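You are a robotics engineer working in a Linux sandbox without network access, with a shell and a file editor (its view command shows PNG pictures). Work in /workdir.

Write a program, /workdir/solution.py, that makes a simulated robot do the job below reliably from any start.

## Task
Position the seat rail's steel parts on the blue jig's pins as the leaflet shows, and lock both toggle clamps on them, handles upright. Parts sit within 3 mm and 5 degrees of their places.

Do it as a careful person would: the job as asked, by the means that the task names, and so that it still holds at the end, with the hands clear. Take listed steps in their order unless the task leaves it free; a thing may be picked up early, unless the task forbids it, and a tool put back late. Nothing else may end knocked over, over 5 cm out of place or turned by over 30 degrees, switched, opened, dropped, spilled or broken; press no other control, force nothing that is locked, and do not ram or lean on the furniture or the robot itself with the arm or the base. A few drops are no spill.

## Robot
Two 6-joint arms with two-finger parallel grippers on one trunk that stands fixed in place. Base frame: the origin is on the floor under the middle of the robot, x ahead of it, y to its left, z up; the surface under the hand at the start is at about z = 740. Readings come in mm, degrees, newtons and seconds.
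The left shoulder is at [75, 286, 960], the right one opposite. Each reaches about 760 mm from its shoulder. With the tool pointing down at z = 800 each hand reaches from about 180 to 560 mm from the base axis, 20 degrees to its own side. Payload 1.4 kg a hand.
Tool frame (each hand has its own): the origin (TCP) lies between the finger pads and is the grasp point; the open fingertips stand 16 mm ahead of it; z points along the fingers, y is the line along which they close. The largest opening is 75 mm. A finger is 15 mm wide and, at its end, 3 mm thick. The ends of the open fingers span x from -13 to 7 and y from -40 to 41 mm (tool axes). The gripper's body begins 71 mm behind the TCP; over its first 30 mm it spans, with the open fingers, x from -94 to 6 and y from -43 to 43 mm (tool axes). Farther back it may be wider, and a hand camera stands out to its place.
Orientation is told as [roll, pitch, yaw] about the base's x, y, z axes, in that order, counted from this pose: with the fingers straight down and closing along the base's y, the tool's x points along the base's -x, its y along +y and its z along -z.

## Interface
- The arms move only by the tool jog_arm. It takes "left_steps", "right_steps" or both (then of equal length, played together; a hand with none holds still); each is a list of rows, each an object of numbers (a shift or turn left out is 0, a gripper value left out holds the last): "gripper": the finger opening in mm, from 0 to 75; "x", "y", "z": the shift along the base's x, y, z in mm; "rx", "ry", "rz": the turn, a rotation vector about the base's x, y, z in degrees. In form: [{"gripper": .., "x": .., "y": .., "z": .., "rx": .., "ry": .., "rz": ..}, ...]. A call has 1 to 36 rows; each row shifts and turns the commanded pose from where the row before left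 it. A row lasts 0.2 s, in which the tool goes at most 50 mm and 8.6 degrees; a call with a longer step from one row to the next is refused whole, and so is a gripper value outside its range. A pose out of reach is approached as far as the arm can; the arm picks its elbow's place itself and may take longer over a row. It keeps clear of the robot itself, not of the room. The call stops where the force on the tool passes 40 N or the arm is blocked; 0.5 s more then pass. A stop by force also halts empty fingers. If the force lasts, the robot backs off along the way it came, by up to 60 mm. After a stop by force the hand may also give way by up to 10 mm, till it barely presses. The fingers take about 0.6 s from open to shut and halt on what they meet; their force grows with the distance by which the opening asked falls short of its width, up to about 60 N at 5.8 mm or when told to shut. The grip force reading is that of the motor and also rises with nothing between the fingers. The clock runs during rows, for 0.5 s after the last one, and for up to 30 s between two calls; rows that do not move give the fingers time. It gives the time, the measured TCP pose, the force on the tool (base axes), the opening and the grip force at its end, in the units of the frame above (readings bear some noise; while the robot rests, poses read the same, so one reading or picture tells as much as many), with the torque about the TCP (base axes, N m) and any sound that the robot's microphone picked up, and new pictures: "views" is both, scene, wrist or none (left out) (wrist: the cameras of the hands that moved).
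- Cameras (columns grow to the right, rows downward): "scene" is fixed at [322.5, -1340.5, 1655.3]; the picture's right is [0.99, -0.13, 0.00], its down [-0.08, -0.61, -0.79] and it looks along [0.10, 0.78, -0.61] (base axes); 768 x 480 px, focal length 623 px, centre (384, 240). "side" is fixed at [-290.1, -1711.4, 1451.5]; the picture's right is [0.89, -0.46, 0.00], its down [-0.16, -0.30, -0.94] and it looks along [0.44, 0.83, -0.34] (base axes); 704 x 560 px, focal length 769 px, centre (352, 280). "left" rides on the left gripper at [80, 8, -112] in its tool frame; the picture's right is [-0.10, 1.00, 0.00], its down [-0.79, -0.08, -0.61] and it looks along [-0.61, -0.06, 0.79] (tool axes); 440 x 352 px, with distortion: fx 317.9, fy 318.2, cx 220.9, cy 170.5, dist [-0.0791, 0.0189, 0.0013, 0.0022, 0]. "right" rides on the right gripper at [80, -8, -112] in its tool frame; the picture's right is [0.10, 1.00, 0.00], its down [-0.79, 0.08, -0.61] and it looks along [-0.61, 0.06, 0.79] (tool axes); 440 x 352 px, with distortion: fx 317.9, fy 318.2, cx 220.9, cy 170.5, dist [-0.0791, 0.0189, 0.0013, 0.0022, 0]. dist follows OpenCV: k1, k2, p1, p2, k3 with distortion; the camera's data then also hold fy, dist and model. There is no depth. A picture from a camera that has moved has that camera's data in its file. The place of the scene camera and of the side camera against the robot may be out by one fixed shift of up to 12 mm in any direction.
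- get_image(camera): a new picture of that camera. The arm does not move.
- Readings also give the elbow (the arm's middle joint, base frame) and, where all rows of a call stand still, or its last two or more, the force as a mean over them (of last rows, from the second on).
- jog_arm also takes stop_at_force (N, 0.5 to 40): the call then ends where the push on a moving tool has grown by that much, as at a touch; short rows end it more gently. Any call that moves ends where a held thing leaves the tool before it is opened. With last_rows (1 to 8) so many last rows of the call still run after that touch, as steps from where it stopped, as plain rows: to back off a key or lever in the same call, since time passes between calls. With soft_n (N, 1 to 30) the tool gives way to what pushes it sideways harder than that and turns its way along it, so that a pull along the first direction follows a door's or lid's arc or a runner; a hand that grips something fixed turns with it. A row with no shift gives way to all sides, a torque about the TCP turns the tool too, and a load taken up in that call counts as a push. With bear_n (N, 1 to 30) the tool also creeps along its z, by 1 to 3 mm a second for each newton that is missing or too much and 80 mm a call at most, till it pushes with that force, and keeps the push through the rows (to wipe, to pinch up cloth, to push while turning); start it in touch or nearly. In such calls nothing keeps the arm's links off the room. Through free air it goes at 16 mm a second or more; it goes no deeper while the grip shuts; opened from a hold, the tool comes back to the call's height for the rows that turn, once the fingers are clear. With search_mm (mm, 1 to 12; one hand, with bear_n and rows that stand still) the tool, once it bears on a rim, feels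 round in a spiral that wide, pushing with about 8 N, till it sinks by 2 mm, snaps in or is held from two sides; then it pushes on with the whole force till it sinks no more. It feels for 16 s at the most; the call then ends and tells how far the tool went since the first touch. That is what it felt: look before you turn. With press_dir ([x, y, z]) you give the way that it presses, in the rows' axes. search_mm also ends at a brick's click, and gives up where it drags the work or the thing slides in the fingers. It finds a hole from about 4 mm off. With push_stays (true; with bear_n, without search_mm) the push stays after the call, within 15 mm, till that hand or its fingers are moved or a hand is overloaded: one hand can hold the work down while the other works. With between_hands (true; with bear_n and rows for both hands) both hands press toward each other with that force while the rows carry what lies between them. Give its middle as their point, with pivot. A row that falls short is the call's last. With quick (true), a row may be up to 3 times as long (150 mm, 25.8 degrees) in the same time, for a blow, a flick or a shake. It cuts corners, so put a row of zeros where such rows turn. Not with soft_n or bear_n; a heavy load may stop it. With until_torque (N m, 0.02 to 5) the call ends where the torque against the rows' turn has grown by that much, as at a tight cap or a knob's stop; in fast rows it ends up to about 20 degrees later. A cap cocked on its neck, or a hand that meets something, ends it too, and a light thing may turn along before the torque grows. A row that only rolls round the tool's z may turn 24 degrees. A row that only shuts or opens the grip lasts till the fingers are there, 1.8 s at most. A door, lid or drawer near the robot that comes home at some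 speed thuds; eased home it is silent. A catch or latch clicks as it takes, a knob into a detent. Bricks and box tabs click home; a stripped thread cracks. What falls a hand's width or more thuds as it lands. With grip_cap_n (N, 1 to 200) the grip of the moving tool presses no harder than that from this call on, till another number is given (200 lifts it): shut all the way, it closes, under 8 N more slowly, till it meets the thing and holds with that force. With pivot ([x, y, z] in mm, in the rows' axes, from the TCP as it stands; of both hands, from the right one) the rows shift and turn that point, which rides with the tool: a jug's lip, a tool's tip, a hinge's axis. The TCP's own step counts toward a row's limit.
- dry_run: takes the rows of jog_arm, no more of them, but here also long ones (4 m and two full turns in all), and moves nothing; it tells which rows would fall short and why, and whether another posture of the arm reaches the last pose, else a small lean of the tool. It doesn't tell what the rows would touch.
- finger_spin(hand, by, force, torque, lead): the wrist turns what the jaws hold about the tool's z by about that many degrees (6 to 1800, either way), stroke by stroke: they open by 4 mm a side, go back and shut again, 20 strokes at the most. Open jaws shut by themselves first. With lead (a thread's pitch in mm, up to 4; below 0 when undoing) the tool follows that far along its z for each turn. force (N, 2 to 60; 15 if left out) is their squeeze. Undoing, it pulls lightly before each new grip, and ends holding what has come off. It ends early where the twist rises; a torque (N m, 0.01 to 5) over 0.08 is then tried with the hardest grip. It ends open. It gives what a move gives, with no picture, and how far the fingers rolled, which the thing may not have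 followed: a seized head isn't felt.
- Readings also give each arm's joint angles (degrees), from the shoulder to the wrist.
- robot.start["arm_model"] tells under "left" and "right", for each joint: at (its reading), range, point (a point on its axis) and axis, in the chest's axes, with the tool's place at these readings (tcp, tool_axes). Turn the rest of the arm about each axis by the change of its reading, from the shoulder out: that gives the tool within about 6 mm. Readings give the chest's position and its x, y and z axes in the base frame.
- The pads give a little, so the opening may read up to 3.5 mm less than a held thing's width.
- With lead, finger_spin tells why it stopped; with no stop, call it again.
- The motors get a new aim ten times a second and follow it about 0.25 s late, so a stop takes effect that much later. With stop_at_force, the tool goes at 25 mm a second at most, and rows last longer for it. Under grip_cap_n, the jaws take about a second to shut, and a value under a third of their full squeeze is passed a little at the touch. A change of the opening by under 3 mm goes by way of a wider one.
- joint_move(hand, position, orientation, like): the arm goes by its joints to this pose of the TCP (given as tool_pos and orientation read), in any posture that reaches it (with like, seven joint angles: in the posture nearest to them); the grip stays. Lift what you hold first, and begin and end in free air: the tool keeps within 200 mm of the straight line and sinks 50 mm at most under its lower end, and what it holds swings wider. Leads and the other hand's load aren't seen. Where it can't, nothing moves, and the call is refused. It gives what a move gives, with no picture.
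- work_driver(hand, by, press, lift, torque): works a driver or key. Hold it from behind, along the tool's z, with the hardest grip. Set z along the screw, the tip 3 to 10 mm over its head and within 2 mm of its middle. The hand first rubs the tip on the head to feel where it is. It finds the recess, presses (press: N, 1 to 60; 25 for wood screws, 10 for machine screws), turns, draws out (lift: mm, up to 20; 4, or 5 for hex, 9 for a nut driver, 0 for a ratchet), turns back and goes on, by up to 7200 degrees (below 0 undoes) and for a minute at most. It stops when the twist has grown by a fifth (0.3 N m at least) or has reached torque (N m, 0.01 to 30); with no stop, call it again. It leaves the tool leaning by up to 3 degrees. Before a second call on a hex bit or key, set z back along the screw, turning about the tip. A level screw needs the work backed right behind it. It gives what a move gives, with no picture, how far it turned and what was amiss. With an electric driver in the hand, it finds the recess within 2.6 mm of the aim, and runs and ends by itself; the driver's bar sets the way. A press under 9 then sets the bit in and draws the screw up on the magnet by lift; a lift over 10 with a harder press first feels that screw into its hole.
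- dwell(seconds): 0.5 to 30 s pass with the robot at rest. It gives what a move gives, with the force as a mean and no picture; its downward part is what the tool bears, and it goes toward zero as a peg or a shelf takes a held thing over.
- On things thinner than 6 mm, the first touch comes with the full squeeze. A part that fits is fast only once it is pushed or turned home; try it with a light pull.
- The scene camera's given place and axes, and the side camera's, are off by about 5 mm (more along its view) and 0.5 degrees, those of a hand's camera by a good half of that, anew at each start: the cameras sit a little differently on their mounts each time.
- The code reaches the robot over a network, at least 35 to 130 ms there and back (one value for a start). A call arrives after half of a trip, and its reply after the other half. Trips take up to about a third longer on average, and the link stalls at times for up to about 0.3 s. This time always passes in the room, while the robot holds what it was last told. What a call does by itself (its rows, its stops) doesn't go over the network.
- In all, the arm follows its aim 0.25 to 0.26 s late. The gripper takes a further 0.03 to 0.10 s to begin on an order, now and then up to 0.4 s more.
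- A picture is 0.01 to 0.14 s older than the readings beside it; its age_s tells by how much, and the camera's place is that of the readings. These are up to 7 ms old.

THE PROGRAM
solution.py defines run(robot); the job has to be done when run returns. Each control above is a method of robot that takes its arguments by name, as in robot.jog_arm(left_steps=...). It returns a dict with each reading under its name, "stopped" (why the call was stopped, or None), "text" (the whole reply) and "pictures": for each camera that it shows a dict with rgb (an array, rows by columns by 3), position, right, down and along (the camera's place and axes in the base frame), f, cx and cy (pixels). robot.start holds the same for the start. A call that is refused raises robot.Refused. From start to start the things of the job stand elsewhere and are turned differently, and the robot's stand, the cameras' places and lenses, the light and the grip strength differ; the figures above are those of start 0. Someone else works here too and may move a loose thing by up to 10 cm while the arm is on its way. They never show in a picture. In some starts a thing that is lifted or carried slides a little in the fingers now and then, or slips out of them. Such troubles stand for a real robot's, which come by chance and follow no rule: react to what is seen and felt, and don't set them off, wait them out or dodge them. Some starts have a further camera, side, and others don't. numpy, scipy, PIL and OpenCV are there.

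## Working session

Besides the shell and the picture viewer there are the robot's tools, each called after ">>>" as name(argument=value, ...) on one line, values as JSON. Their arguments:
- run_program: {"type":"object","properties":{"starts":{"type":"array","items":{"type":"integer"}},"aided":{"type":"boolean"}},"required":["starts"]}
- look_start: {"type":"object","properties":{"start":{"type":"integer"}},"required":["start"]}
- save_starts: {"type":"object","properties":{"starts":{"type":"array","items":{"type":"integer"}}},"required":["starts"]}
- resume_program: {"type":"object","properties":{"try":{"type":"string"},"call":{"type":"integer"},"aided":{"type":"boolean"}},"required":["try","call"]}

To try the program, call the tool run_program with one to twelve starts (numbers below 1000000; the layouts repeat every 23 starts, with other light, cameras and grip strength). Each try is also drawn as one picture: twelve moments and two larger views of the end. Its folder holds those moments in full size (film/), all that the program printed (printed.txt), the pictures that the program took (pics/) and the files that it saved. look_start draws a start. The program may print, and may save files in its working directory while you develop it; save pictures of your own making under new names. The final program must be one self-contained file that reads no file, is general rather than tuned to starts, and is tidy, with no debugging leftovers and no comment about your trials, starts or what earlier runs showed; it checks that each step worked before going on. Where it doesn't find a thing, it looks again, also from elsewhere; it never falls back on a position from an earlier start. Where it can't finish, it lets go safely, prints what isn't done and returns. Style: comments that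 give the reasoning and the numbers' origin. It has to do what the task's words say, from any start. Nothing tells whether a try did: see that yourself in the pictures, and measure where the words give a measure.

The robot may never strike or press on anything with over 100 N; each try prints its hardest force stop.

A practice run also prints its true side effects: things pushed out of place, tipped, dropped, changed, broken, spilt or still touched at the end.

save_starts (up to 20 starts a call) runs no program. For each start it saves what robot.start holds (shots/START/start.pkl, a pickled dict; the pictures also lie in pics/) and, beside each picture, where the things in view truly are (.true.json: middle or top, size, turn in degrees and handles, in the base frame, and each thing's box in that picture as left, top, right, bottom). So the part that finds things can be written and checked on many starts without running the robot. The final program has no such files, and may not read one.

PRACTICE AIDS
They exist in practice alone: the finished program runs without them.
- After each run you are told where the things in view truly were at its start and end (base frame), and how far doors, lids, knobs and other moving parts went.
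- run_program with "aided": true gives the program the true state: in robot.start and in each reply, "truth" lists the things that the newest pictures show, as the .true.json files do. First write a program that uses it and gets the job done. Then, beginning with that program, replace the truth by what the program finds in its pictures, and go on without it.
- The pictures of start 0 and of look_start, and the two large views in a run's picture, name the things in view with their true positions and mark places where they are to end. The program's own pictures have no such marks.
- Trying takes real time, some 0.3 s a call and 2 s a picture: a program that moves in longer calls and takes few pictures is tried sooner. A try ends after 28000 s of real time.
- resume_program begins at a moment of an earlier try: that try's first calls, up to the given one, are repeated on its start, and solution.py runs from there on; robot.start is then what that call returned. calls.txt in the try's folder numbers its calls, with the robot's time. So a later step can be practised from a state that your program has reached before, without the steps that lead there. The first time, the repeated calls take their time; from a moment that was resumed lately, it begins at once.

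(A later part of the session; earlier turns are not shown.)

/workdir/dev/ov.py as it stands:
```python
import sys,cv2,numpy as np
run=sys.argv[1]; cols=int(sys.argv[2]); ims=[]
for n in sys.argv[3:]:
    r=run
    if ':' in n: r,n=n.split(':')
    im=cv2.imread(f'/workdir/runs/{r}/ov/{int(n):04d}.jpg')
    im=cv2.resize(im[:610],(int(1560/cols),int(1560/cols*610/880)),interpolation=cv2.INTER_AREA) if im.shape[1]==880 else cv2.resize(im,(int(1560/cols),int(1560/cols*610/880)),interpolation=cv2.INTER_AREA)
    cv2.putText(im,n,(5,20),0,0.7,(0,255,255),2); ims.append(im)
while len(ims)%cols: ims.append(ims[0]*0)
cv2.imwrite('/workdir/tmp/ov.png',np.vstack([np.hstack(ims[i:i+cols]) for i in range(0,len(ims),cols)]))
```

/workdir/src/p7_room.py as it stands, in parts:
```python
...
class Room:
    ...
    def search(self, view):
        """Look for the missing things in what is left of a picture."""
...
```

```bash
cd /workdir; W=250 dev/lg 048_start8 0 43 'nudge|settle' | tail -45
```

```text
[14] travel left [302.4 12.9 933 ] q[46 29 78 68 91 32.] off[-0.2 0.6 -0.7 0.4 -0.2 -0.3] legs[60]
[15] look left: nut q0.86 sh0.9 s2 e[-14.4 -4.9 -0.2] 1d tilt0/0; panel q0.67 sh0.8 s5 e[-16.8 -4.3 0.1] -1d tilt0/0 missing ['seat', 'seat']
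[16] travel left [309.7 52.1 892.8] q[43 19 101 47 95 31.] off[-0.3 0.4 -0.3 0.6 -0.4 -0.5] legs[60]
[17] look left: jig q0.50 sh0.7 s7 missing ['seat', 'seat']
[18] travel left [232.8 380.4 1042.3] q[-25 -9 98 86 90 0.] off[0 0.5 -0.6 0.1 0.2 0.1] legs[42]
[19] travel right [418.9 -265.3 974 ] q[6 19 82 63 91 1.] off[-0 -0.2 0.4 -0.1 -0.4 0.5] legs[42]
[20] look right: seat q0.72 sh1.0 s1 e[-16.3 -5.8 0.5] -1d tilt0/0 missing ['seat']
[21] travel right [390.7 -312.2 990 ] q[-1 10 91 62 85 -21.] off[0 -0.1 0.3 0.3 0.2 -0.1] legs[47]
[22] look right: missing ['seat']
[23] travel right [223.5 -378.1 1044.6] q[-25 -9 98 86 90 0.] off[-0.1 -0.4 0.7 -0.1 -0.1 0 ] legs[42]
[24] travel left [399.9 433.1 945.3] q[-28 18 91 63 61 -75.] off[0.2 -0.2 0.4 -0.5 0.9 0.4] legs[43]
[25] look left: bulkh q0.76 sh1.0 s10 e[-14.7 -2.8 0 ] -0d tilt0/0; panel q0.88 sh0.7 s1 e[-17 -3.7 0.3] -1d tilt0/0 missing ['seat']
[26] travel left [319.9 250.8 971.9] q[12 -0 105 74 77 -92.] off[0.1 -0.6 0.8 -0.7 0.5 0.3] legs[60]
[27] look left: jig q0.46 sh0.7 s3; belt q0.75 sh0.8 s0 e[-15.9 -5.8 0.3] -1d tilt0/0 missing ['seat']
[28] travel left [223.9 380.4 1043 ] q[-25 -9 98 86 90 0.] off[-0.1 0 0 -0.1 -0 -0.2] legs[38]
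[29] look scene: jig q0.53 sh0.7 s1; chann q0.87 sh1.0 s2 e[-12.1 -1.1 -0.4] -0d tilt0/0; panel q0.85 sh1.0 s4 e[-17.1 -3.6 0.3] -1d tilt0/0; belt q0.71 sh1.0 s0 e[-15.9 -5.8 0.3] -1d tilt0/0 missing ['seat']
[30] look side: jig q0.56 sh0.9 s3; chann q0.88 sh1.0 s1 e[-11.9 -1.1 -0.4] -0d tilt0/0; panel q0.86 sh1.0 s1 e[-17.1 -3.6 0.4] -1d tilt0/0; belt q0.80 sh0.8 s0 e[-15.9 -5.9 0.3] -1d tilt0/0 missing ['seat']
[31] travel left [328.6 349.9 947.1] q[-11 -1 111 56 100 42.] off[-0.4 0.5 0 0.2 -0.3 -0.2] legs[37]
[32] look left: chann q0.75 sh0.8 s2 e[-11.9 -1.2 -0.4] -0d tilt0/0; seat q0.75 sh1.0 s2 e[-15.6 -2.8 0.5] -0d tilt0/0
[33] travel left [341 355 987.] q[-16 10 92 74 92 42.] off[-0.1 0.2 0 -0.1 0 0.1] legs[60]
[34] look left: 
[35] travel left [224.8 381.1 1042.2] q[-25 -9 98 86 90 0.] off[0.1 -0.1 0.5 -0.4 0.3 0.2] legs[38]
[36] travel right [317.2 -212.9 1006.7] q[-1 -2 106 74 71 87.] off[-0.2 -0.3 0.9 -0.5 -0 -0.2] legs[41]
[37] look right: 
[38] travel right [409.9 -297.3 968.6] q[1 11 95 53 84 -20.] off[-0.1 0.1 -0.3 0.4 -0 0.2] legs[60]
[39] look right: 
[40] travel right [449.1 -347.6 975.6] q[-7 24 76 67 78 -50.] off[0.2 -0.1 0.1 -0.1 0.6 0.2] legs[60]
[41] look right: 
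[41] CASE none panel flip
[41] CASE setup bulkhead side [319.2 -405 795 ] 92
[41] pick bulkhead right grip(w1.6 pitch40)
[41] look_at right bulkhead 112.4
[42] travel SETBACK the right arm didn't get where it was sent
[42] look_at SETBACK the right arm didn't get where it was sent
[42] pick SETBACK the right arm didn't get where it was sent
[42] setup failed the right arm didn't get where it was sent
[42] back_off
[42] survey
[42] next_move [589.6 -96.9 739.2] -> 6.1 bulkhead right grip(w1.6 pitch30) jig[0 45 35.6]@0
[42] CASE state [589.6 -96.9 739.2] e[-14.8 -5.1 -0.6] -1d tilt0/0 jig
[42] CASE recovered bulkhead side 0
[42] CASE setup nut side [400 343.7 816.1] 76
[42] pick nut left grip(w19 pitch50)
[43] travel right [222.8 -378.6 1046.2] q[-25 -9 98 86 90 0.] off[-0.1 -0.2 0.2 -0 0.1 -0.2] legs[13, 36]
[43] look_at left nut 99.6
```

```bash
cd /workdir; W=220 dev/lg 048_start22 184 192 'nudge|settle' | tail -25; python3 dev/ov.py 048_start22 2 186 188
```

```text
[184] CASE state [181.8 204.2 740 ] e[2.8 -0.8 -0.2] -1d tilt0/0 tilt0
[184] pick nut left grip(w19 pitch-20)
[184] look_at left nut 99.6
[185] travel left [207.7 204 841.6] q[21 14 131 52 81 21.] off[0 -0.3 0.1 -0.2 0 0.1] legs[4, 18]
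[186] look left: jig q0.66 sh0.0 s1; nut q0.90 sh0.7 s0 e[2.8 -0.8 -0.2] -1d tilt0/0
[187] travel left [185.7 205.7 795.2] q[23 19 139 39 81 23.] off[-0.1 -0.1 0.3 -0.1 0.1 -0.3] legs[18, 3]
[188] look left: 
[188] pick SETBACK the nut isn't where it was
[188] back_off
[188] survey
[188] next_move [181.8 204.2 740 ] -> 26.0 nut left grip(w19 pitch-20) table[246.4 143 740 ]@-154
[188] CASE state [181.8 204.2 740 ] e[2.8 -0.8 -0.2] -1d tilt0/0 tilt0
[188] pick nut left grip(w19 pitch-20)
[188] look_at left nut 99.6
[189] travel left [208.7 203.2 841.2] q[21 14 131 52 81 21.] off[-0 -0.2 0 -0.4 -0.1 -0 ] legs[2, 17]
[190] look left: jig q0.69 sh0.0 s0; nut q0.90 sh0.7 s0 e[2.8 -0.8 -0.2] -1d tilt0/0
[191] travel left [186.3 205.4 794.6] q[23 19 139 39 81 23.] off[-0.1 -0.1 0.3 -0.3 0.2 0.1] legs[14, 3]
[192] look left: 
[192] pick SETBACK the nut isn't where it was
[192] back_off
[192] survey
[192] next_move [181.8 204.2 740 ] -> 29.0 nut left grip(w19 pitch-20) table[246.4 143 740 ]@-154
[192] CASE state [181.8 204.2 740 ] e[2.8 -0.8 -0.2] -1d tilt0/0 tilt0
[192] pick nut left grip(w19 pitch-20)
[192] look_at left nut 99.6
```

View /workdir/tmp/ov.png

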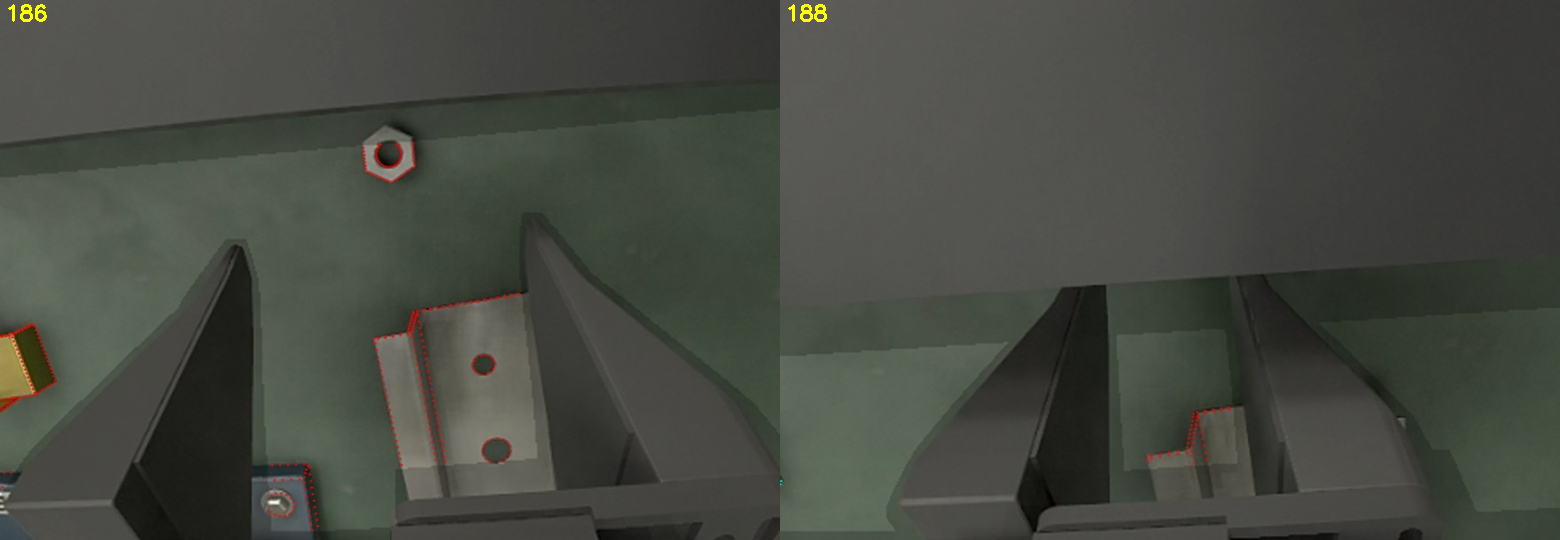

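```bash
cd /workdir; sed -n 60,272p src/p7_room.py
```

```text
        return [part for part in self.parts if part.known and part.parent is None]

    def note_ground(self):
        """The jig is bolted square to the table, so the table spans at least the things on it."""
        for thing in [self.jig, self.leaflet] + self.loose():
            points = np.vstack([self.ground, carry(inv(self.place(self.jig)) @ self.place(thing), thing.kind.skin)[:, :2]])
            self.ground = np.array([points.min(0), points.max(0)])

    def solids(self, skip=()):
        """Each known obstacle's body and pose."""
        things = [self.jig, self.leaflet] + self.clamps + self.parts
        feet = [(CLAMP_FOOT, self.place(self.jig) @ axle) for axle in CLAMP_AXLES if self.jig.known]
        return [(thing.kind.body, self.place(thing)) for thing in things if thing.known and thing not in skip] + feet

    def distance(self, points):
        """How far some points are from the table and the known things that a part could lie on."""
        return np.min([points[:, 2] - TABLE_Z] + [body.distance(carry(inv(T), points)) for body, T in self.solids(skip=self.clamps)], axis=0)

    def arm_cloud(self, hand):
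        return np.vstack([carry_balls(self.belief.tool(hand), hand_balls(self.arms[hand].gap)), link_balls(hand, self.arms[hand].q)])

    def look(self, camera, doubts={}):
        """Take a picture and learn from it all that it shows. doubts: how far some things may be off."""
        picture = self.robot.get_image(camera=camera)["pictures"][camera]
        if camera not in self.belief.mounts:
            self.belief.add_camera(camera, picture)
        view = View(camera, picture)
        self.mask_robot(view)
        # The jig comes first: it tells the most about where the camera is.
        things = [self.jig] + self.parts + self.clamps + [self.leaflet]
        for thing in things:
            thing.fit = None
            if thing.known:
                self.track(view, thing, doubts.get(thing))
        if self.missing():
            self.search(view)
        if camera in HANDS and self.jig.fit:
            self.jig_views[camera] += self.jig.fit.share > 0.3
        return view

    def mask_hand(self, view):
        hand, belief, gap = view.camera, self.belief, self.arms[view.camera].gap
        if gap > 60 and not self.held(hand):  # the open fingers tell how the camera sits on the hand
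            fit = belief.sight(view, hand, Fingers(hand, gap))
            if fit and fit.quality > 0.5:
                belief.learn(hand, hand, fit)
        rack = box(-30, 8, -gap / 2 - 27, 33 - gap / 2, -70, -58) * (1, SIDE[hand], 1)
        gripper = Body([V for solid in FINGER for V in finger_pair(solid, gap)] + [rack, box(-94, 3, -60, 60, -101, -66)])
        view.mask |= view.outline(gripper, inv(belief.camera(hand)) @ belief.tool(hand), 3)
        view.mask[300:] = 1  # the gripper's body

    def mask_robot(self, view):
        camera, belief = view.camera, self.belief
        if camera in HANDS:
            self.mask_hand(view)
        C = inv(belief.camera(camera))
        view.mask |= view.outline(SHELF, C, 4)
        for hand in HANDS:
            cloud = link_balls(hand, belief.q[hand])[:12] if hand == camera else self.arm_cloud(hand)
            view.cover(carry_balls(C, cloud))
        view.edge_maps = {}

    def blockers(self, camera, thing):
        """The other bodies that may stand between a camera and a thing, in the camera's frame."""
        C = inv(self.belief.camera(camera))
        aim, found = carry(C @ self.place(thing), thing.kind.body.middle), []
        for body, T in self.solids(skip=[thing]):
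            middle = carry(C @ T, body.middle)
            nearest = aim * np.clip(middle @ aim / (aim @ aim), 0, 1)
            if np.linalg.norm(middle - nearest) < body.radius + thing.kind.body.radius:
                found.append((body, C @ T))
        return found

    def screened(self, hand, thing):
        """Whether other things, such as a clamp's handle, hide most of a thing from a hand's camera."""
        T = inv(self.belief.camera(hand)) @ self.place(thing)
        return thing.known and Trace(self.lenses[hand], thing.kind, T, self.blockers(hand, thing)).share < 0.5

    def track(self, view, thing, doubt):
        """Fit a known thing. A loose one that should be in plain view and isn't is lost."""
        belief, kind = self.belief, thing.kind
        points = carry(inv(belief.camera(view.camera)) @ self.place(thing), kind.skin)
        shown, distance = view.shows(points).mean(), np.linalg.norm(points.mean(0))
        if shown == 0 or (kind.body.radius * view.focal[0] / distance < 7):  # too small to be fitted
            return
        blockers = self.blockers(view.camera, thing)
        fit = belief.sight(view, thing, kind, blockers)
        loose = thing in self.parts and thing.parent is None
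        if doubt is None and (loose or thing.parent == view.camera):
            doubt = thing.spread if loose else self.SLID
        if doubt is not None:
            other = belief.sight(view, thing, kind, blockers, doubt)
            # The freer fit has to be clearly better, and not just by bringing more of the wire into view.
            if other and other.good and not (fit and fit.good and (other.score < 1.1 * fit.score + 2 or other.quality < 1.08 * fit.quality)):
                fit = other
        plain = bool(fit) and fit.share > 0.6 and distance < self.NEAR
        if fit and fit.good and not (thing.tumbled and fit.quality < 0.55):
            belief.learn(view.camera, thing, fit)
            thing.fit, thing.sightings = fit, thing.sightings + plain
        elif loose and plain:
            self.lose(thing)

    def search(self, view):
        """Look for the missing things in what is left of a picture."""
        belief, camera = self.belief, view.camera
        cells = carry(inv(belief.camera(camera)), self.CELLS)
        if view.shows(cells).sum() < 20:
            return
        colours = view.colours(view.project(cells[view.shows(cells)]))
        # Big things first, so that their holes and corners aren't taken for small ones.
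        for kinds in ([JIG], [LEAFLET], [CHANNEL, PANEL], [SEAT, BELT, BULKHEAD], [NUT]):
            if kinds[0].body.radius < 100 and not (camera in HANDS and self.jig.known):
                break  # the room's camera is too far off to tell the small parts apart
            missing = {thing.kind: thing for thing in self.missing() if thing.kind in kinds}
            hidden = self.hidden(view) if missing else None
            # Most fallen parts land on their feet, so a tumbled pose has to fit clearly better.
            finds = [(score, False, kind, T) for kind, thing in missing.items() for score, T in self.standing(view, thing, colours, hidden)]
            for part in [thing for thing in self.missing() if thing.kind in kinds and thing.grip and camera in HANDS]:
                finds += [(0.8 * score, True, part.kind, T) for score, T in self.tumbled(view, part, colours)]
            taken = []
            for _, tumbled, kind, T in sorted(finds, key=lambda find: -find[0]):
                thing = next((thing for thing in self.missing() if thing.kind is kind), None)
                if thing and all(kind.body.distance(carry(inv(T), spots)).min() > 0 for spots in taken):
                    thing.tumbled = tumbled
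                    belief.put(thing, T, thing.spread)
                    self.track(view, thing, None)
                    thing.known = thing.fit is not None
                taken.append(carry(T, kind.skin))
            if kinds == [JIG] and missing and self.jig.known:
                for clamp, axle in zip(self.clamps, CLAMP_AXLES):
                    belief.put(clamp, axle @ pose(rx(-CLAMP_OPEN)), [0.3, 0.3, 0.3, 2, 0.2, 0.2], parent=self.jig)
        self.rule_out(view, colours)

    def rule_out(self, view, colours):
        """Bare table holds no missing thing. A small spot on it that is too far off to be told is worth a visit."""
        cells, hidden = carry(inv(self.belief.camera(view.camera)), self.CELLS), self.hidden(view)
        pixels, distance, shown = view.project(cells), np.linalg.norm(cells, axis=1), view.shows(cells)
        _, blobs, stats, _ = cv2.connectedComponentsWithStats(((colours["bare"] < 0.5) & ~hidden).astype(np.uint8))
        size = np.sqrt(stats[blobs, cv2.CC_STAT_AREA]) * (blobs > 0) * np.median(distance[shown]) / view.focal[0]
        spot, patch = (view.sample(cv2.dilate(area.astype(np.uint8), np.ones((11, 11), np.uint8)), pixels) > 0
                       for area in ((size > 10) & (size < 80), size >= 80))
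        self.unseen *= np.select([~shown, spot & (distance > self.NEAR), spot | patch, view.sample(hidden, pixels)], [1, 8, 0.3, 0.7], 0.1)
        self.unseen = self.unseen.clip(1e-4, 30)

    def hidden(self, view):
        """The pixels that the robot and the known things take up."""
        C = inv(self.belief.camera(view.camera))
        return view.mask + sum(view.outline(body, C @ T, 2) for body, T in self.solids()) > 0

    def standing(self, view, thing, colours, hidden):
        """Places on the table where both the edges and the colours are those of a thing: (score, pose)."""
        belief, camera, kind = self.belief, view.camera, thing.kind
        C = belief.camera(camera)
        zone = view.outline(self.ZONE, inv(C), 0) if kind is not LEAFLET else 1
        marked, bare = np.where(hidden, 0.3, colours[kind.colour] * zone), np.where(hidden, 0.6, colours["bare"])
        finds = []
        for T in propose(view, C, kind, marked, bare):
            if (kind.body.radius < 100 and apart(T, C) > 1.1 * self.NEAR) or (kind is LEAFLET and T[:2, 0] @ T[:2, 3] < 0):
                continue  # too far to be told apart, or a leaflet that faces away from the robot
            belief.put(thing, T, kind.spread)
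            fit = belief.sight(view, thing, kind, self.blockers(camera, thing))
            if fit and fit.good and kind is JIG:  # only its label tells its two ends apart
                belief.put(thing, C @ fit.pose @ pose(rz(180)), kind.spread)
                fit = max(fit, belief.sight(view, thing, kind) or fit, key=lambda fit: fit.score)
            thing.known = False
            if fit and fit.quality > 0.55 and fit.share > (0.7 if thing in self.parts else 0.4):
                inside, around = (view.project(carry(fit.pose, spots)) for spots in (kind.marks, kind.fringe))
                if view.sample(marked, inside).mean() * view.sample(bare, around).mean() > 0.25:
                    found = C @ fit.pose
                    finds.append((fit.score * fit.quality, lying(*found[:2, 3], math.degrees(math.atan2(found[1, 0], found[0, 0])))))
        return finds

    def tumbled(self, view, thing, colours):
        """The like for a part that may have fallen: any way up, and on other things too, so mostly by its edges."""
        belief, camera, kind = self.belief, view.camera, thing.kind
        C, view = belief.camera(camera), self.unexplained(view)
        odd = cv2.blur((1 - colours["bare"]) * (1 - 0.8 * colours["blue"]) * (view.mask == 0), (9, 9)).clip(1e-6)
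        spots = RANDOM.choice(self.CELLS, 300000, p=self.unseen / self.unseen.sum()) + RANDOM.uniform((-10, -10, 4), (10, 10, 90), (300000, 3))
        chance = view.sample(odd, view.project(carry(inv(C), spots))).astype(float) + 1e-9
        spots = RANDOM.choice(spots, 60000, p=chance / chance.sum()) + RANDOM.normal(0, 2, (60000, 3))
        gaps, finds = self.distance(spots), []
        for T in rummage(view, C, kind, RANDOM.choice(spots[(gaps > 2) & (gaps < min(0.7 * kind.body.radius, 30))], 40000)):
            belief.put(thing, self.touching(kind, T, C), kind.tumbled_spread)
            fit = belief.sight(view, thing, kind, self.blockers(camera, thing))
            thing.known = False
            # Among so many poses some fit by chance, and the better the shorter their wire is.
            if fit and fit.good and fit.share > 0.5 and fit.score * (1 - 0.55 / fit.quality) > 3:
                finds.append((fit.score * fit.quality, self.touching(kind, C @ fit.pose, C)))
        return finds

    def unexplained(self, view):
        """A view without the edges of the known things."""
        rest, C = copy.copy(view), inv(self.belief.camera(view.camera))
        rest.edge_maps, rest.mask = {}, view.mask.copy()
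        for body, T in self.solids(skip=[self.jig] + self.parts):
            rest.mask |= view.outline(body, C @ T, 2)
        for thing in [thing for thing in [self.jig] + self.parts if thing.known]:
            T = C @ self.place(thing)
            pixels, normals, _ = Trace(view, thing.kind, T, self.blockers(view.camera, thing)).at(T)
            if len(pixels):
                strokes = (pixels[:, None] + normals[:, None, ::-1] * [(3, -3), (-3, 3)])[view.nearest_edges(pixels, normals, 2)[1] > 0.2]
                cv2.polylines(rest.mask, list(np.rint(strokes).astype(np.int32)), False, 1, 2)
        return rest

    def touching(self, kind, T, C):
        """One view tells a part's size to 2 mm, and so little of its distance; but its lowest points mostly rest on something."""
        points, line = carry(T, kind.skin), carry(T, kind.centre) - C[:3, 3]
        feet = RANDOM.choice(points[points[:, 2] < points[:, 2].min() + 2], 30)
        steps = np.linspace(-1, 1, 121)[:, None] * line * 3 / kind.body.radius
        sunk = (self.distance(np.vstack(feet + steps[:, None])) < 0.2).reshape(len(steps), -1).mean(1) > 0.3
        return shift(*min(steps[1:][sunk[1:] & ~sunk[:-1]], key=np.linalg.norm, default=np.zeros(3))) @ T
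```

```bash
cd /workdir; W=250 dev/lg 048_start8 0 14 'nudge|settle|travel' ; ls runs/048_start8/ov/*.jpg | head -6; python3 dev/ov.py 048_start8 2 $(ls runs/048_start8/ov/*.jpg | head -4 | sed 's/.*\/0*//; s/.jpg//')
```

```text
[0] survey
[3] look scene: jig q0.55 sh0.7 s2; chann q0.86 sh1.0 s7 e[-13.8 -5.5 -0.1] -0d tilt0/0; panel q0.85 sh1.0 s5 e[-18.2 -9 -0.3] -1d tilt0/0 missing ['bulk', 'bulk', 'nut', 'nut', 'seat', 'seat', 'belt']
[4] look side: jig q0.52 sh0.8 s2; chann q0.89 sh1.0 s0 e[-12.8 -3.5 -0.3] -0d tilt0/0; panel q0.86 sh1.0 s5 e[-15.7 -7.3 -0.3] -0d tilt0/0 missing ['bulk', 'bulk', 'nut', 'nut', 'seat', 'seat', 'belt']
[6] look right: bulkh q0.73 sh0.9 s0 e[-15.6 -7 0.2] -0d tilt0/0; nut q0.83 sh1.0 s0 e[-15.5 -2.8 -0.2] 4d tilt0/0; belt q0.82 sh0.9 s0 e[-15.6 -6.9 0.4] -1d tilt0/0 missing ['bulk', 'nut', 'seat', 'seat']
[8] look right: jig q0.46 sh0.7 s10; nut q0.80 sh1.0 s1 e[-15.6 -3 -0.2] 5d tilt0/0 missing ['bulk', 'nut', 'seat', 'seat']
[10] look right: jig q0.48 sh0.6 s15; bulkh q0.80 sh1.0 s0 e[-14.8 -4.1 0.2] 0d tilt0/0; nut q0.77 sh1.0 s1 e[-15.2 -3.5 -0.2] 5d tilt0/0; nut q0.83 sh1.0 s0 e[-14.1 -4.7 -0.2] 2d tilt0/0 missing ['seat', 'seat']
[13] look left: jig q0.48 sh0.6 s2; panel q0.66 sh1.0 s33 e[-16.9 -4.6 0.1] -1d tilt0/0 missing ['seat', 'seat']
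runs/048_start8/ov/0003.jpg
runs/048_start8/ov/0004.jpg
runs/048_start8/ov/0006.jpg
runs/048_start8/ov/0008.jpg
runs/048_start8/ov/0010.jpg
runs/048_start8/ov/0013.jpg
```

View /workdir/tmp/ov.png

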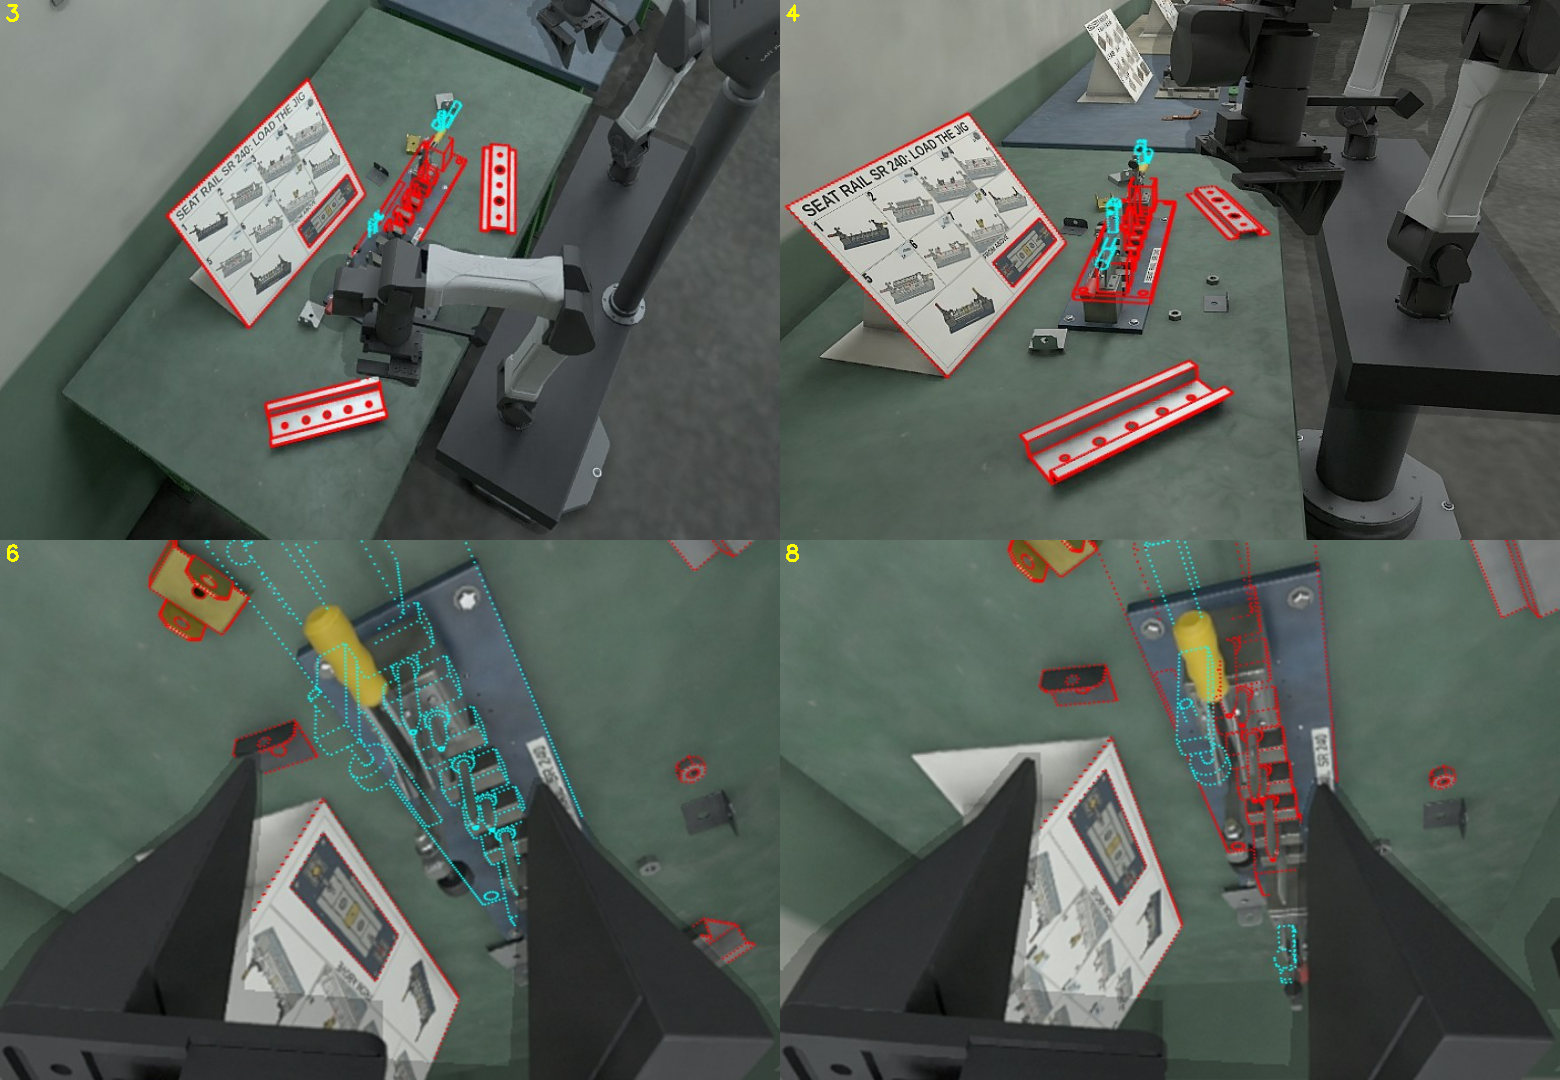

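```bash
cd /workdir; python3 - <<'E'
import glob,re,numpy as np
first=[];hand=[];later=[]
for f in sorted(glob.glob('runs/0[2-4]*/dev.txt')):
    n=0
    for l in open(f):
        m=re.search(r'look (\w+): jig q([\d.]+) sh([\d.]+)',l)
        if 'pick' in l and n<100: n=100
        if m:
            n+=1; r=(float(m[2]),float(m[3]),m[1],f[5:-8],l[1:5])
            (later if n>100 else first if m[1] in('scene','side') else hand).append(r)
for name,a in(('room',first),('hand',hand),('later',later)):
    a=sorted(x for x in a if x[1]>=.4 and x[3]!='048_start8'); print(name,len(a),np.percentile([x[0] for x in a],[0,1,5,50]),a[:8])
print(sorted(first,key=lambda x:x[1])[:10])
E
ls shots | tr '\n' ' '; grep -n "def propose" -A42 src/p4_vision.py; grep -n "class Fit" -A32 src/p4_vision.py; grep -n "def put" -A22 src/p5_belief.py; grep -n "def sight" -A25 src/p5_belief.py
```

```text
room 191 [0.53  0.549 0.72  0.8  ] [(0.53, 0.7, 'scene', '045_start8', '  28'), (0.54, 0.7, 'scene', '045_start8', '  54'), (0.55, 0.7, 'scene', '045_start8', '   3'), (0.57, 0.8, 'side', '045_start8', '   4'), (0.57, 0.9, 'side', '045_start8', '  29'), (0.58, 0.9, 'side', '045_start8', '  55'), (0.7, 1.0, 'scene', '048_start16', '   3'), (0.71, 0.9, 'side', '045_start3', '   4')]
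hand 548 [0.45   0.5047 0.63   0.75  ] [(0.45, 0.7, 'right', '045_start8', '   6'), (0.47, 0.6, 'right', '045_start8', '  14'), (0.47, 0.7, 'left', '045_start8', '  60'), (0.48, 0.7, 'left', '045_start8', '  19'), (0.49, 0.6, 'left', '045_start8', '  17'), (0.5, 0.8, 'left', '033_start26', '  11'), (0.51, 0.8, 'left', '035_start26', '  15'), (0.56, 0.5, 'left', '045_start8', '  21')]
later 727 [0.54 0.56 0.6  0.73] [(0.54, 0.6, 'right', '027_start26', ' 380'), (0.55, 0.7, 'right', '027_start26', ' 824'), (0.56, 0.4, 'right', '027_start26', ' 393'), (0.56, 0.5, 'right', '027_start26', ' 545'), (0.56, 0.5, 'right', '027_start26', ' 693'), (0.56, 0.5, 'right', '027_start26', ' 719'), (0.56, 0.6, 'right', '027_start26', ' 717'), (0.56, 0.6, 'right', '027_start26', ' 836')]
[(0.83, 0.1, 'scene', '037_start51', '  33'), (0.8, 0.2, 'scene', '042_start4', '  30'), (0.78, 0.3, 'scene', '027_start7', '  25'), (0.81, 0.3, 'scene', '032_start7', '  26'), (0.8, 0.4, 'side', '042_start4', '   4'), (0.84, 0.5, 'scene', '027_start8', '   3'), (0.83, 0.5, 'scene', '035_start40', '  28'), (0.79, 0.5, 'scene', '042_start8', '   3'), (0.82, 0.5, 'side', '043_start32', '   4'), (0.79, 0.6, 'scene', '037_start68', '   3')]
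0 1 10 11 12 13 14 15 16 17 18 19 2 20 21 22 23 24 25 26 27 28 29 3 30 31 32 33 34 35 36 37 38 39 4 5 6 7 8 9 191:def propose(view, C, kind, marked, bare):
192-    """Poses on the table where a kind covers its colour and has bare table round it. C is the camera's pose."""
193-    _, blobs = cv2.connectedComponents((marked > 0.5).astype(np.uint8))
194-    rows, columns = np.nonzero(blobs)
195-    if len(rows) < 10:
196-        return []
197-    size = np.bincount(blobs.ravel())[blobs[rows, columns]]
198-    chance = np.where(size < 8, 1e-9, size ** -0.6)  # a small blob gets its share of the seeds too
199-    rays = view.rays(np.c_[columns, rows][RANDOM.choice(len(rows), 2000, p=chance / chance.sum())]) @ C[:3, :3].T
200-    middle = kind.marks.mean(0) * (1, 1, 0)
201-    spots = C[:3, 3] + rays * (TABLE_Z + kind.marks[:, 2].mean() - C[2, 3]) / np.minimum(rays[:, 2:], -0.05)
202-    tries, points = np.c_[spots[:, :2], RANDOM.uniform(0, 360, len(spots))], np.vstack([kind.marks, kind.fringe]) - middle
203-    flat, period, reach = points[:, 0] + 1j * points[:, 1], 360 / len(kind.turns), kind.body.radius
204-    for stride in (1.0, 0.5, 0.25, 0.12):
205-        laid = (tries[:, :1] + 1j * tries[:, 1:2]) + flat * np.exp(1j * np.radians(tries[:, 2:]))
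206-        pixels = view.project(carry(inv(C), np.stack([laid.real, laid.imag, np.broadcast_to(points[:, 2] + TABLE_Z, laid.shape)], 2)))
207-        merit = view.sample(marked, pixels[:, :len(kind.marks)]).mean(1) * view.sample(bare, pixels[:, len(kind.marks):]).mean(1)
208-        leaders = []
209-        while len(leaders) < 16 and merit.max() > 0.1:
210-            best = tries[merit.argmax()]
211-            leaders.append((best, merit.max()))
212-            turn = np.abs((tries[:, 2] - best[2] + period / 2) % period - period / 2)
213-            merit[(np.linalg.norm(tries[:, :2] - best[:2], axis=1) < 0.5 * reach) & (turn < 30)] = 0
214-        if not leaders:
215-            return []
216-        noise = RANDOM.normal(0, stride, (40 * len(leaders), 3)) * (0.15 * reach, 0.15 * reach, 12)
217-        noise[::40] = 0
218-        tries = np.repeat([best for best, _ in leaders], 40, axis=0) + noise
219-    return [lying(*best) @ shift(*-middle) for best, merit in leaders if merit > max(0.3, 0.65 * leaders[0][1])]
220-
221-
222-@functools.lru_cache(maxsize=None)
223-def sketch(kind, way):
224-    """Some 40 short strokes, from its centre, along the boldest edges that a kind shows in one direction."""
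225-    wire, eye = kind.wire, kind.centre + 400 * unit(np.array(way))
226-    k = np.flatnonzero(wire.facing(eye)[1] & ~kind.body.hides(eye, wire.probes) & (np.abs(wire.ways @ unit(eye)) < 0.9))
227-    k = k[::len(k) // 40 + 1]
228-    return np.array([wire.points[k], wire.points[k] + wire.ways[k]]) - kind.centre
229-
230-
231-def rummage(view, C, kind, spots):
232-    """Poses in which a fallen part meets the most edges, lying any way up or leaning, about one of these spots."""
233-    def merits(turns, spots, blur):
132:class Fit:
133-    """A wire drawn onto the picture's edges, from a start pose and against a prior (pose, covariance)."""
134-
135-    def __init__(self, view, kind, start, prior, covariance, blockers=()):
136-        self.pose, self.score, self.quality, self.surprise, self.share, self.good = start, 0.0, 0.0, 0.0, 0.0, False
137-        stiffness = np.linalg.inv(covariance)
138-        for reaches in ((4, 3, 3), (2, 2, 1.5)):
139-            trace = Trace(view, kind, self.pose, blockers)
140-            if trace.weight.sum() < 4:
141-                return
142-            for reach in reaches:
143-                pixels, normals, motion = trace.at(self.pose)
144-                offset, clearness = view.nearest_edges(pixels, normals, reach)
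145-                J = np.einsum("ni,nij->nj", normals, motion)
146-                # An edge is placed to half a pixel; ones far off the wire belong to something else.
147-                weight = trace.weight * clearness / (1 + (offset / (0.3 * reach)) ** 2) ** 2 / 0.5 ** 2
148-                self.information = J.T @ (J * weight[:, None])
149-                pull = J.T @ (weight * offset) - stiffness @ untwist(inv(prior) @ self.pose)
150-                self.pose = self.pose @ twist(np.linalg.solve(self.information + stiffness, pull))
151-        error = untwist(inv(prior) @ self.pose)
152-        self.surprise, self.share = error @ stiffness @ error, trace.share
153-        hits = clearness * np.exp(-0.5 * (offset / 0.7) ** 2)
154-        self.quality = trace.weight @ hits / trace.weight.sum()
155-        if kind in (CHANNEL, PANEL):
156-            # Slid along itself, a long part still meets its long edges; only its ends and holes tell.
157-            crosswise = trace.weight * unit(J[:, :3])[:, 1] ** 2
158-            self.quality = min(self.quality, 0.15 + (crosswise @ hits + 2 * self.quality) / (crosswise.sum() + 2))
159-        self.score = self.quality * trace.weight.sum()
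160-        # True fits have edges along 55 to 85 % of the wire, false ones along less than 45 %.
161-        self.good = self.quality > 0.45 and self.surprise < 40
162-
163-
164-def match(view, kind, T, covariance, blockers=()):
55:    def put(self, thing, T, sigmas, parent=None, pivot=None):
56-        """Begin anew with a thing at T in its parent's frame."""
57-        thing.parent, thing.pivot, thing.known = parent, T if pivot is None else pivot, True
58-        thing.rest = inv(thing.pivot) @ T
59-        self.renew(thing, sigmas)
60-
61-    def add_camera(self, camera, picture):
62-        U, _, Vt = np.linalg.svd(np.c_[picture["right"], picture["down"], picture["along"]])
63-        self.mounts[camera] = pose(U @ Vt, picture["position"])
64-        self.renew((camera, "camera"), self.ROOM_CAMERA)
65-
66-    def moved(self, hand, q):
67-        k, kept = self.slots[hand, "drift"], math.exp(-np.linalg.norm(q - self.q[hand]) / self.DRIFT_TRAVEL)
68-        self.play[hand] = np.clip(self.play[hand] + q[0] - self.q[hand][0], -self.BACKLASH, self.BACKLASH)
69-        self.q[hand] = q
70-        self.x[k] *= kept
71-        self.P[k] *= kept
72-        self.P[:, k] *= kept
73-        self.loosen((hand, "drift"), self.DRIFT * math.sqrt(1 - kept ** 2))
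74-
75-    def tool(self, hand, q=None):
76-        """Where the fingers truly are when the motors read q."""
77-        q, e = self.q[hand] if q is None else q, self.ARM_USUAL + self.x[self.slots[hand, "arm"]]
117:    def sight(self, view, thing, kind, blockers=(), doubt=None):
118-        """Fit a thing about where it is believed to be, or within a further doubt; None if it is out of view."""
119-        T, J = self.seen_from(view.camera, thing)
120-        # A fit is never better than the wire model: 0.2 mm across the view, 0.3 % of the distance along it.
121-        line = T[:3, :3].T @ carry(T, kind.wire.points.mean(0))
122-        floor = np.diag([0.2] * 3 + [0.1] * 3) ** 2
123-        floor[:3, :3] += np.outer(line, line) * 0.003 ** 2
124-        extra = 0 if doubt is None else J[:, self.slots[thing]] * np.square(doubt) @ J[:, self.slots[thing]].T
125-        fit = match(view, kind, T, J @ self.P @ J.T + floor + extra, blockers)
126-        if fit is not None:
127-            fit.floor, fit.doubt = floor, doubt
128-        return fit
129-
130-    def learn(self, camera, thing, fit):
131-        """The filter's update from a fit."""
132-        if fit.doubt is not None:
133-            self.loosen(thing, fit.doubt)
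134-        T, J = self.seen_from(camera, thing)
135-        S, error = J @ self.P @ J.T + fit.floor, untwist(inv(T) @ fit.pose)
136-        gain = self.P @ J.T @ np.linalg.inv(S)
137-        self.x += gain @ error
138-        if np.abs(error[3:]).max() > 1:  # so large a step isn't linear; make up for it
139-            aim = fit.pose @ twist(-fit.floor @ np.linalg.solve(S, error))
140-            T, J = self.seen_from(camera, thing)
141-            S = J @ self.P @ J.T + fit.floor
142-            gain = self.P @ J.T @ np.linalg.inv(S)
```

```bash
cd /workdir; cat dev/env.py | head -30; sed -n 1,25p tmp/plan.py; sed -n 164,190p src/p4_vision.py; grep -n "^JIG\|^LEAFLET" -A8 src/p3_kinds.py | head -40; grep -n "class Kind" -A32 src/p3_kinds.py src/p2_shapes.py | cut -d- -f3- | cut -c1-170; sed -n 1,22p src/p6_arm.py
```

```text
import sys,pickle,glob,time,os,json; sys.path.insert(0,'/workdir/dev')
for f in sorted(glob.glob('/workdir/src/p*.py')): exec(compile(open(f).read(),f,'exec'))
from mont import mont
np.set_printoptions(precision=2,suppress=True,linewidth=170)
def draw(view,items,k=2,gamma=0.7,crop=None,mask=False):
    im=(255*(view.rgb/255.)**gamma).astype(np.uint8)
    if mask: im[view.mask>0]//=2
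    im=cv2.resize(im,None,fx=k,fy=k,interpolation=cv2.INTER_CUBIC); allp=[]
    for kind,T,*rest in items:
        tr=Trace(view,kind,T,rest[0] if rest else ())
        if not len(tr.points): continue
        uv=(tr.at(T)[0]+.5)*k-.5; allp.append(uv)
        for u in uv: cv2.circle(im,tuple(np.rint(u*16).astype(int)),10,rest[1] if len(rest)>1 else (255,0,0),-1,cv2.LINE_AA,4)
    if crop and allp:
        c=(allp[0].min(0)+allp[0].max(0))/2; x=int(np.clip(c[0]-crop/2,0,im.shape[1]-crop)); y=int(np.clip(c[1]-crop/2,0,im.shape[0]-crop)); im=im[y:y+crop,x:x+crop]
    return im
KIND={'deep rail channel':CHANNEL,'shallow closing panel':PANEL,'dark bulkhead':BULKHEAD,'weld nut':NUT,'seat bracket':SEAT,'belt bracket':BELT}
LAY=pickle.load(open('/workdir/tmp/layouts.pkl','rb')); LAY[20]['jig']=(588,22,45)
K2={'channel':CHANNEL,'panel':PANEL,'bulkhead':BULKHEAD,'nut':NUT,'seat':SEAT,'belt':BELT}
def truths(s):
    out=[]
    for n,x,y,yaw in LAY[s%23]['parts']:
        if n in K2: k=K2[n]; out.append((k,lying(x,y,yaw-90)@shift(0,-k.body.middle[1],0)))
    return out
def calviews(s):
    for e in pickle.load(open(f'/workdir/tmp/cal{s}.pkl','rb')):
        v=View(e['hand'],e['pic']); v.mask=e['mask']; v.cam=e['cam']; v.e=e; v.s=s; yield v
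exec(open('/workdir/dev/replay.py').read())
LEAF=pickle.load(open('/workdir/tmp/leaf.pkl','rb'))
class R:
    def __init__(s,d): s.start=d
    def get_image(s,camera): return {'pictures':{camera:s.start['pictures'][camera]}}
def world(s):
    j=Job(R(pickle.load(open(f'/workdir/shots/{s}/start.pkl','rb')))); room=j.room; b=j.belief; s%=23
    b.put(room.jig,lying(*LAY[s]['jig']),[1]*6); b.put(room.leaflet,LEAF[s],[1]*6)
    for c,a in zip(room.clamps,CLAMP_AXLES): b.put(c,a@pose(rx(-88)),[1]*6,parent=room.jig)
    for k,T in truths(s): b.put(next(p for p in room.parts if p.kind is k and not p.known),T,[1]*6)
    room.note_ground()
    room.jig_views=dict.fromkeys(HANDS,5)
    return j
def gd(g):
    return f"p{-math.degrees(math.asin(g.pose[2,0])):.0f}"+('' if np.allclose(g.coming,g.pose) else 's%d,%d,%d'%(*untwist(inv(g.pose)@g.coming)[[5,3]],math.degrees(math.acos(g.way[2]))))+('W' if g.pinch.sloping else 'e' if g.pinch.cost==2 else '')
if __name__=='__main__' and len(sys.argv)>1:
  for s in map(int,sys.argv[1:]):
    j=world(s); room=j.room; out=[]; t=time.time(); loaded=[]
    for kind,spots in STEPS:
        for it in range(10):
            if not room.vacant(kind): break
            todo=[p for p in room.loose() if p.kind is kind]; t1=time.time()
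            try: c,p,h,g,pl=j.planner.next_move(todo)
            except TypeError:
                for p,pl in zip(todo,room.vacant(kind)):
def match(view, kind, T, covariance, blockers=()):
    """The best fit of a thing within the uncertainty of its pose T in the camera; None if it is out of view."""
    trace = Trace(view, kind, T, blockers)
    if trace.weight.sum() < 6:
        return None
    few = slice(None, None, len(trace.weight) // 250 + 1)
    pixels, normals, motion, weight = (v[few] for v in (*trace.at(T), trace.weight))
    # Search along the independent ways in which the uncertainty moves the wire in the picture.
    root = np.linalg.cholesky(covariance)
    squares, ways = np.linalg.eigh(np.einsum("nij,nik->jk", motion @ root, motion @ root) / len(pixels))
    spread, ways = np.sqrt(np.maximum(squares, 1e-9)), root @ ways
    moves = (motion @ ways).reshape(-1, 6).T.astype(np.float32)
    tries = RANDOM.normal(0, 1.2, (int(np.clip(6 * np.prod(np.maximum(2 * spread, 1)), 40, 6000)), 6)) * (spread > 0.7)
    tries[0] = 0
    for blur, stride in ((2.0, 3.0), (2.0, 2.0), (1.0, 1.2), (1.0, 0.7)):
        moved = pixels.astype(np.float32) + (tries.astype(np.float32) @ moves).reshape(len(tries), -1, 2)
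        merit = view.edge_support(moved, normals, blur) @ weight / weight.sum() - 0.002 * (tries ** 2).sum(1)
        leaders, tries = [], tries[np.argsort(-merit)[:300]]
        while len(tries) and len(leaders) < 10:
            leaders.append(tries[0])
            tries = tries[np.linalg.norm((tries - tries[0]) * spread, axis=1) > 3]
        tries = np.repeat(leaders, 40, axis=0) + RANDOM.normal(0, 1, (40 * len(leaders), 6)) * np.minimum(stride / spread, 0.5)
        tries[::40] = leaders
    starts = [T @ twist(ways @ z) for z in leaders[:2]] + ([T] if spread.max() < 6 else [])
    return max((Fit(view, kind, start, T, covariance, blockers) for start in starts), key=lambda fit: fit.score - 0.3 * fit.surprise)


56:JIG = Kind(
57-    "jig",
58-    [box(-61, 61, -204, 204, 0, 12.1)]
59-    + both_ends([box(-22.7, 22.7, y - 9, y + 9, 12.1, BLOCK_TOP) for y in (22, 67, 108)]
60-                + [box(-23.4, 23.4, 143.5, 193, 12.1, 73.5)])
61-    + [lathe(y, [(8.05, 12.1), (8.05, 29.2)]) for y in (-90, -45, 0, 45, 90)]
62-    + [lathe(y, [(r, 29.2), (r, 78), (1.5, LONG_TIP)]) for y, r in ((-90, 5), (0, 4), (90, 5))]
63-    + [lathe(y, [(5, 29.2), (5, 47.5), (1.5, SHORT_TIP)]) for y in (-45, 45)],
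64-    [(np.array([[x, y, 12.3] for x, y in ((-58.4, -65.4), (-58.4, 65.4), (-44, 65.4), (-44, -65.4), (-58.4, -65.4))]),
--
116:LEAFLET = Kind(
117-    "leaflet", [np.vstack([on_board(itertools.product((-213, 213), (0, 305))) + (d, 0, 0) for d in (0, 1.5)])],
118-    [(on_board([(-10, 19.5), (-193.4, 19.5), (-193.4, 74.3), (-10, 74.3), (-10, 19.5)]), np.array([-0.869, 0, 0.494]))],  # its dark plan view
119-    colour="white", step=7.0, marks=on_board(itertools.product(range(-200, 201, 50), (8, 100, 190, 295))),
120-    fringe=np.vstack([on_board(itertools.product((-230, 230), range(0, 200, 25))), [(-18, y, 0) for y in range(-210, 211, 30)]]))
121-
122-# The leaflet's order, and each part's places as (pin, height, turn, the pin's tip): bulkheads
123-# with their walls outward, seat brackets with their lugs toward the middle.
124-PANEL_Z = BLOCK_TOP + CHANNEL_DEPTH + SHEET
src/p3_kinds.py:1:class Kind:
    """What is known of one sort of thing, in its own frame: y along the rail, z up from the table.

    colour: which colour map marks it. symmetry: the turn that leaves it looking the same.
    holes: the lower mouths of the holes that have to meet the pins.
    """

    def __init__(self, name, solids, curves=(), colour="steel", symmetry=360, holes=(), pinches=(), step=2.0, marks=None, fringe=None):
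        self.name, self.colour, self.pinches = name, colour, pinches
        self.turns = [pose(rz(angle)) for angle in range(0, 360, symmetry)]
        self.holes = np.array(holes, float)
        self.body = Body(solids)
        self.wire = Wire(self.body, curves, step)
        self.skin = self.body.skin(3 * step)
        volumes = [hull.volume for hull in self.body.hulls]
        self.weight = 7.7e-5 * sum(volumes)  # newtons, of steel
        self.centre = np.average([V.mean(0) for V in solids], axis=0, weights=volumes)
        self.rests = self.body.rests(self.centre)
        self.arms = np.sqrt(self.body.radius ** 2 - (self.body.high - self.body.middle) ** 2)  # how far it reaches from each axis
        # How far off (mm and degrees) it may be when it has only been noticed on the table, or nudged.
        # A long thing looks much the same when shifted along itself.
        size = (self.body.high - self.body.low)[:2]
        self.spread = np.r_[np.minimum(4 + size ** 2 / 2000, 30), 0.3, 0.1, 0.1, 1 + 270 / self.body.radius]
        self.leaning = 0.2 if self.body.radius < 20 else 1.0  # so squat a thing hardly ever leans on others
        self.tumbled_spread = np.r_[self.spread[:3].clip(4), 6 * self.leaning * (40 / self.arms).clip(0.5, 1)]
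        # For the search: spots that show its colour, and spots of bare table round it.
        self.marks = RANDOM.permutation(self.skin if marks is None else marks)[:60]
        (x0, y0, _), (x1, y1, _) = self.body.low - 2 - 2 * step, self.body.high + 2 + 2 * step
        corners = np.array([(x0, y0, 0), (x1, y0, 0), (x1, y1, 0), (x0, y1, 0)])
        self.fringe = np.vstack(np.linspace(corners, np.roll(corners, 1, 0), 10, endpoint=False)) if fringe is None else fringe


class Pinch(NamedTuple):
# ---------------------------------------------------------------------------- motion

FIRM = 200  # as a limit for the grip, in newtons: none


class Setback(Exception):
    """A step didn't work out; it may when tried again."""


class Slip(Setback):
    """The robot felt a part leave its fingers."""


class Arm:
    """Drives one arm by its joints, in the angles that its motors read."""

    # A moving joint trails its command by this much, and joints 2 to 5 by more with the weight
    # that their gears bear (measured by going to and fro in many postures).
    FRICTION, GEARING = np.array([0.38, 0.43, 0.43, 0.6, 0.63, 0.73]), np.array([0.85, 0.5, 0.25, 0])
    # Fading swings, from well over the friction to well under it, in two rows each.
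    SWINGS = (np.linspace(1.35, 0.5, 8) * (-1) ** np.arange(8)).repeat(2)[:, None]
    SAG = np.array([0, -0.25, -0.05, -0.08, 0, 0])  # what a command usually needs on top of the joints' goal
```

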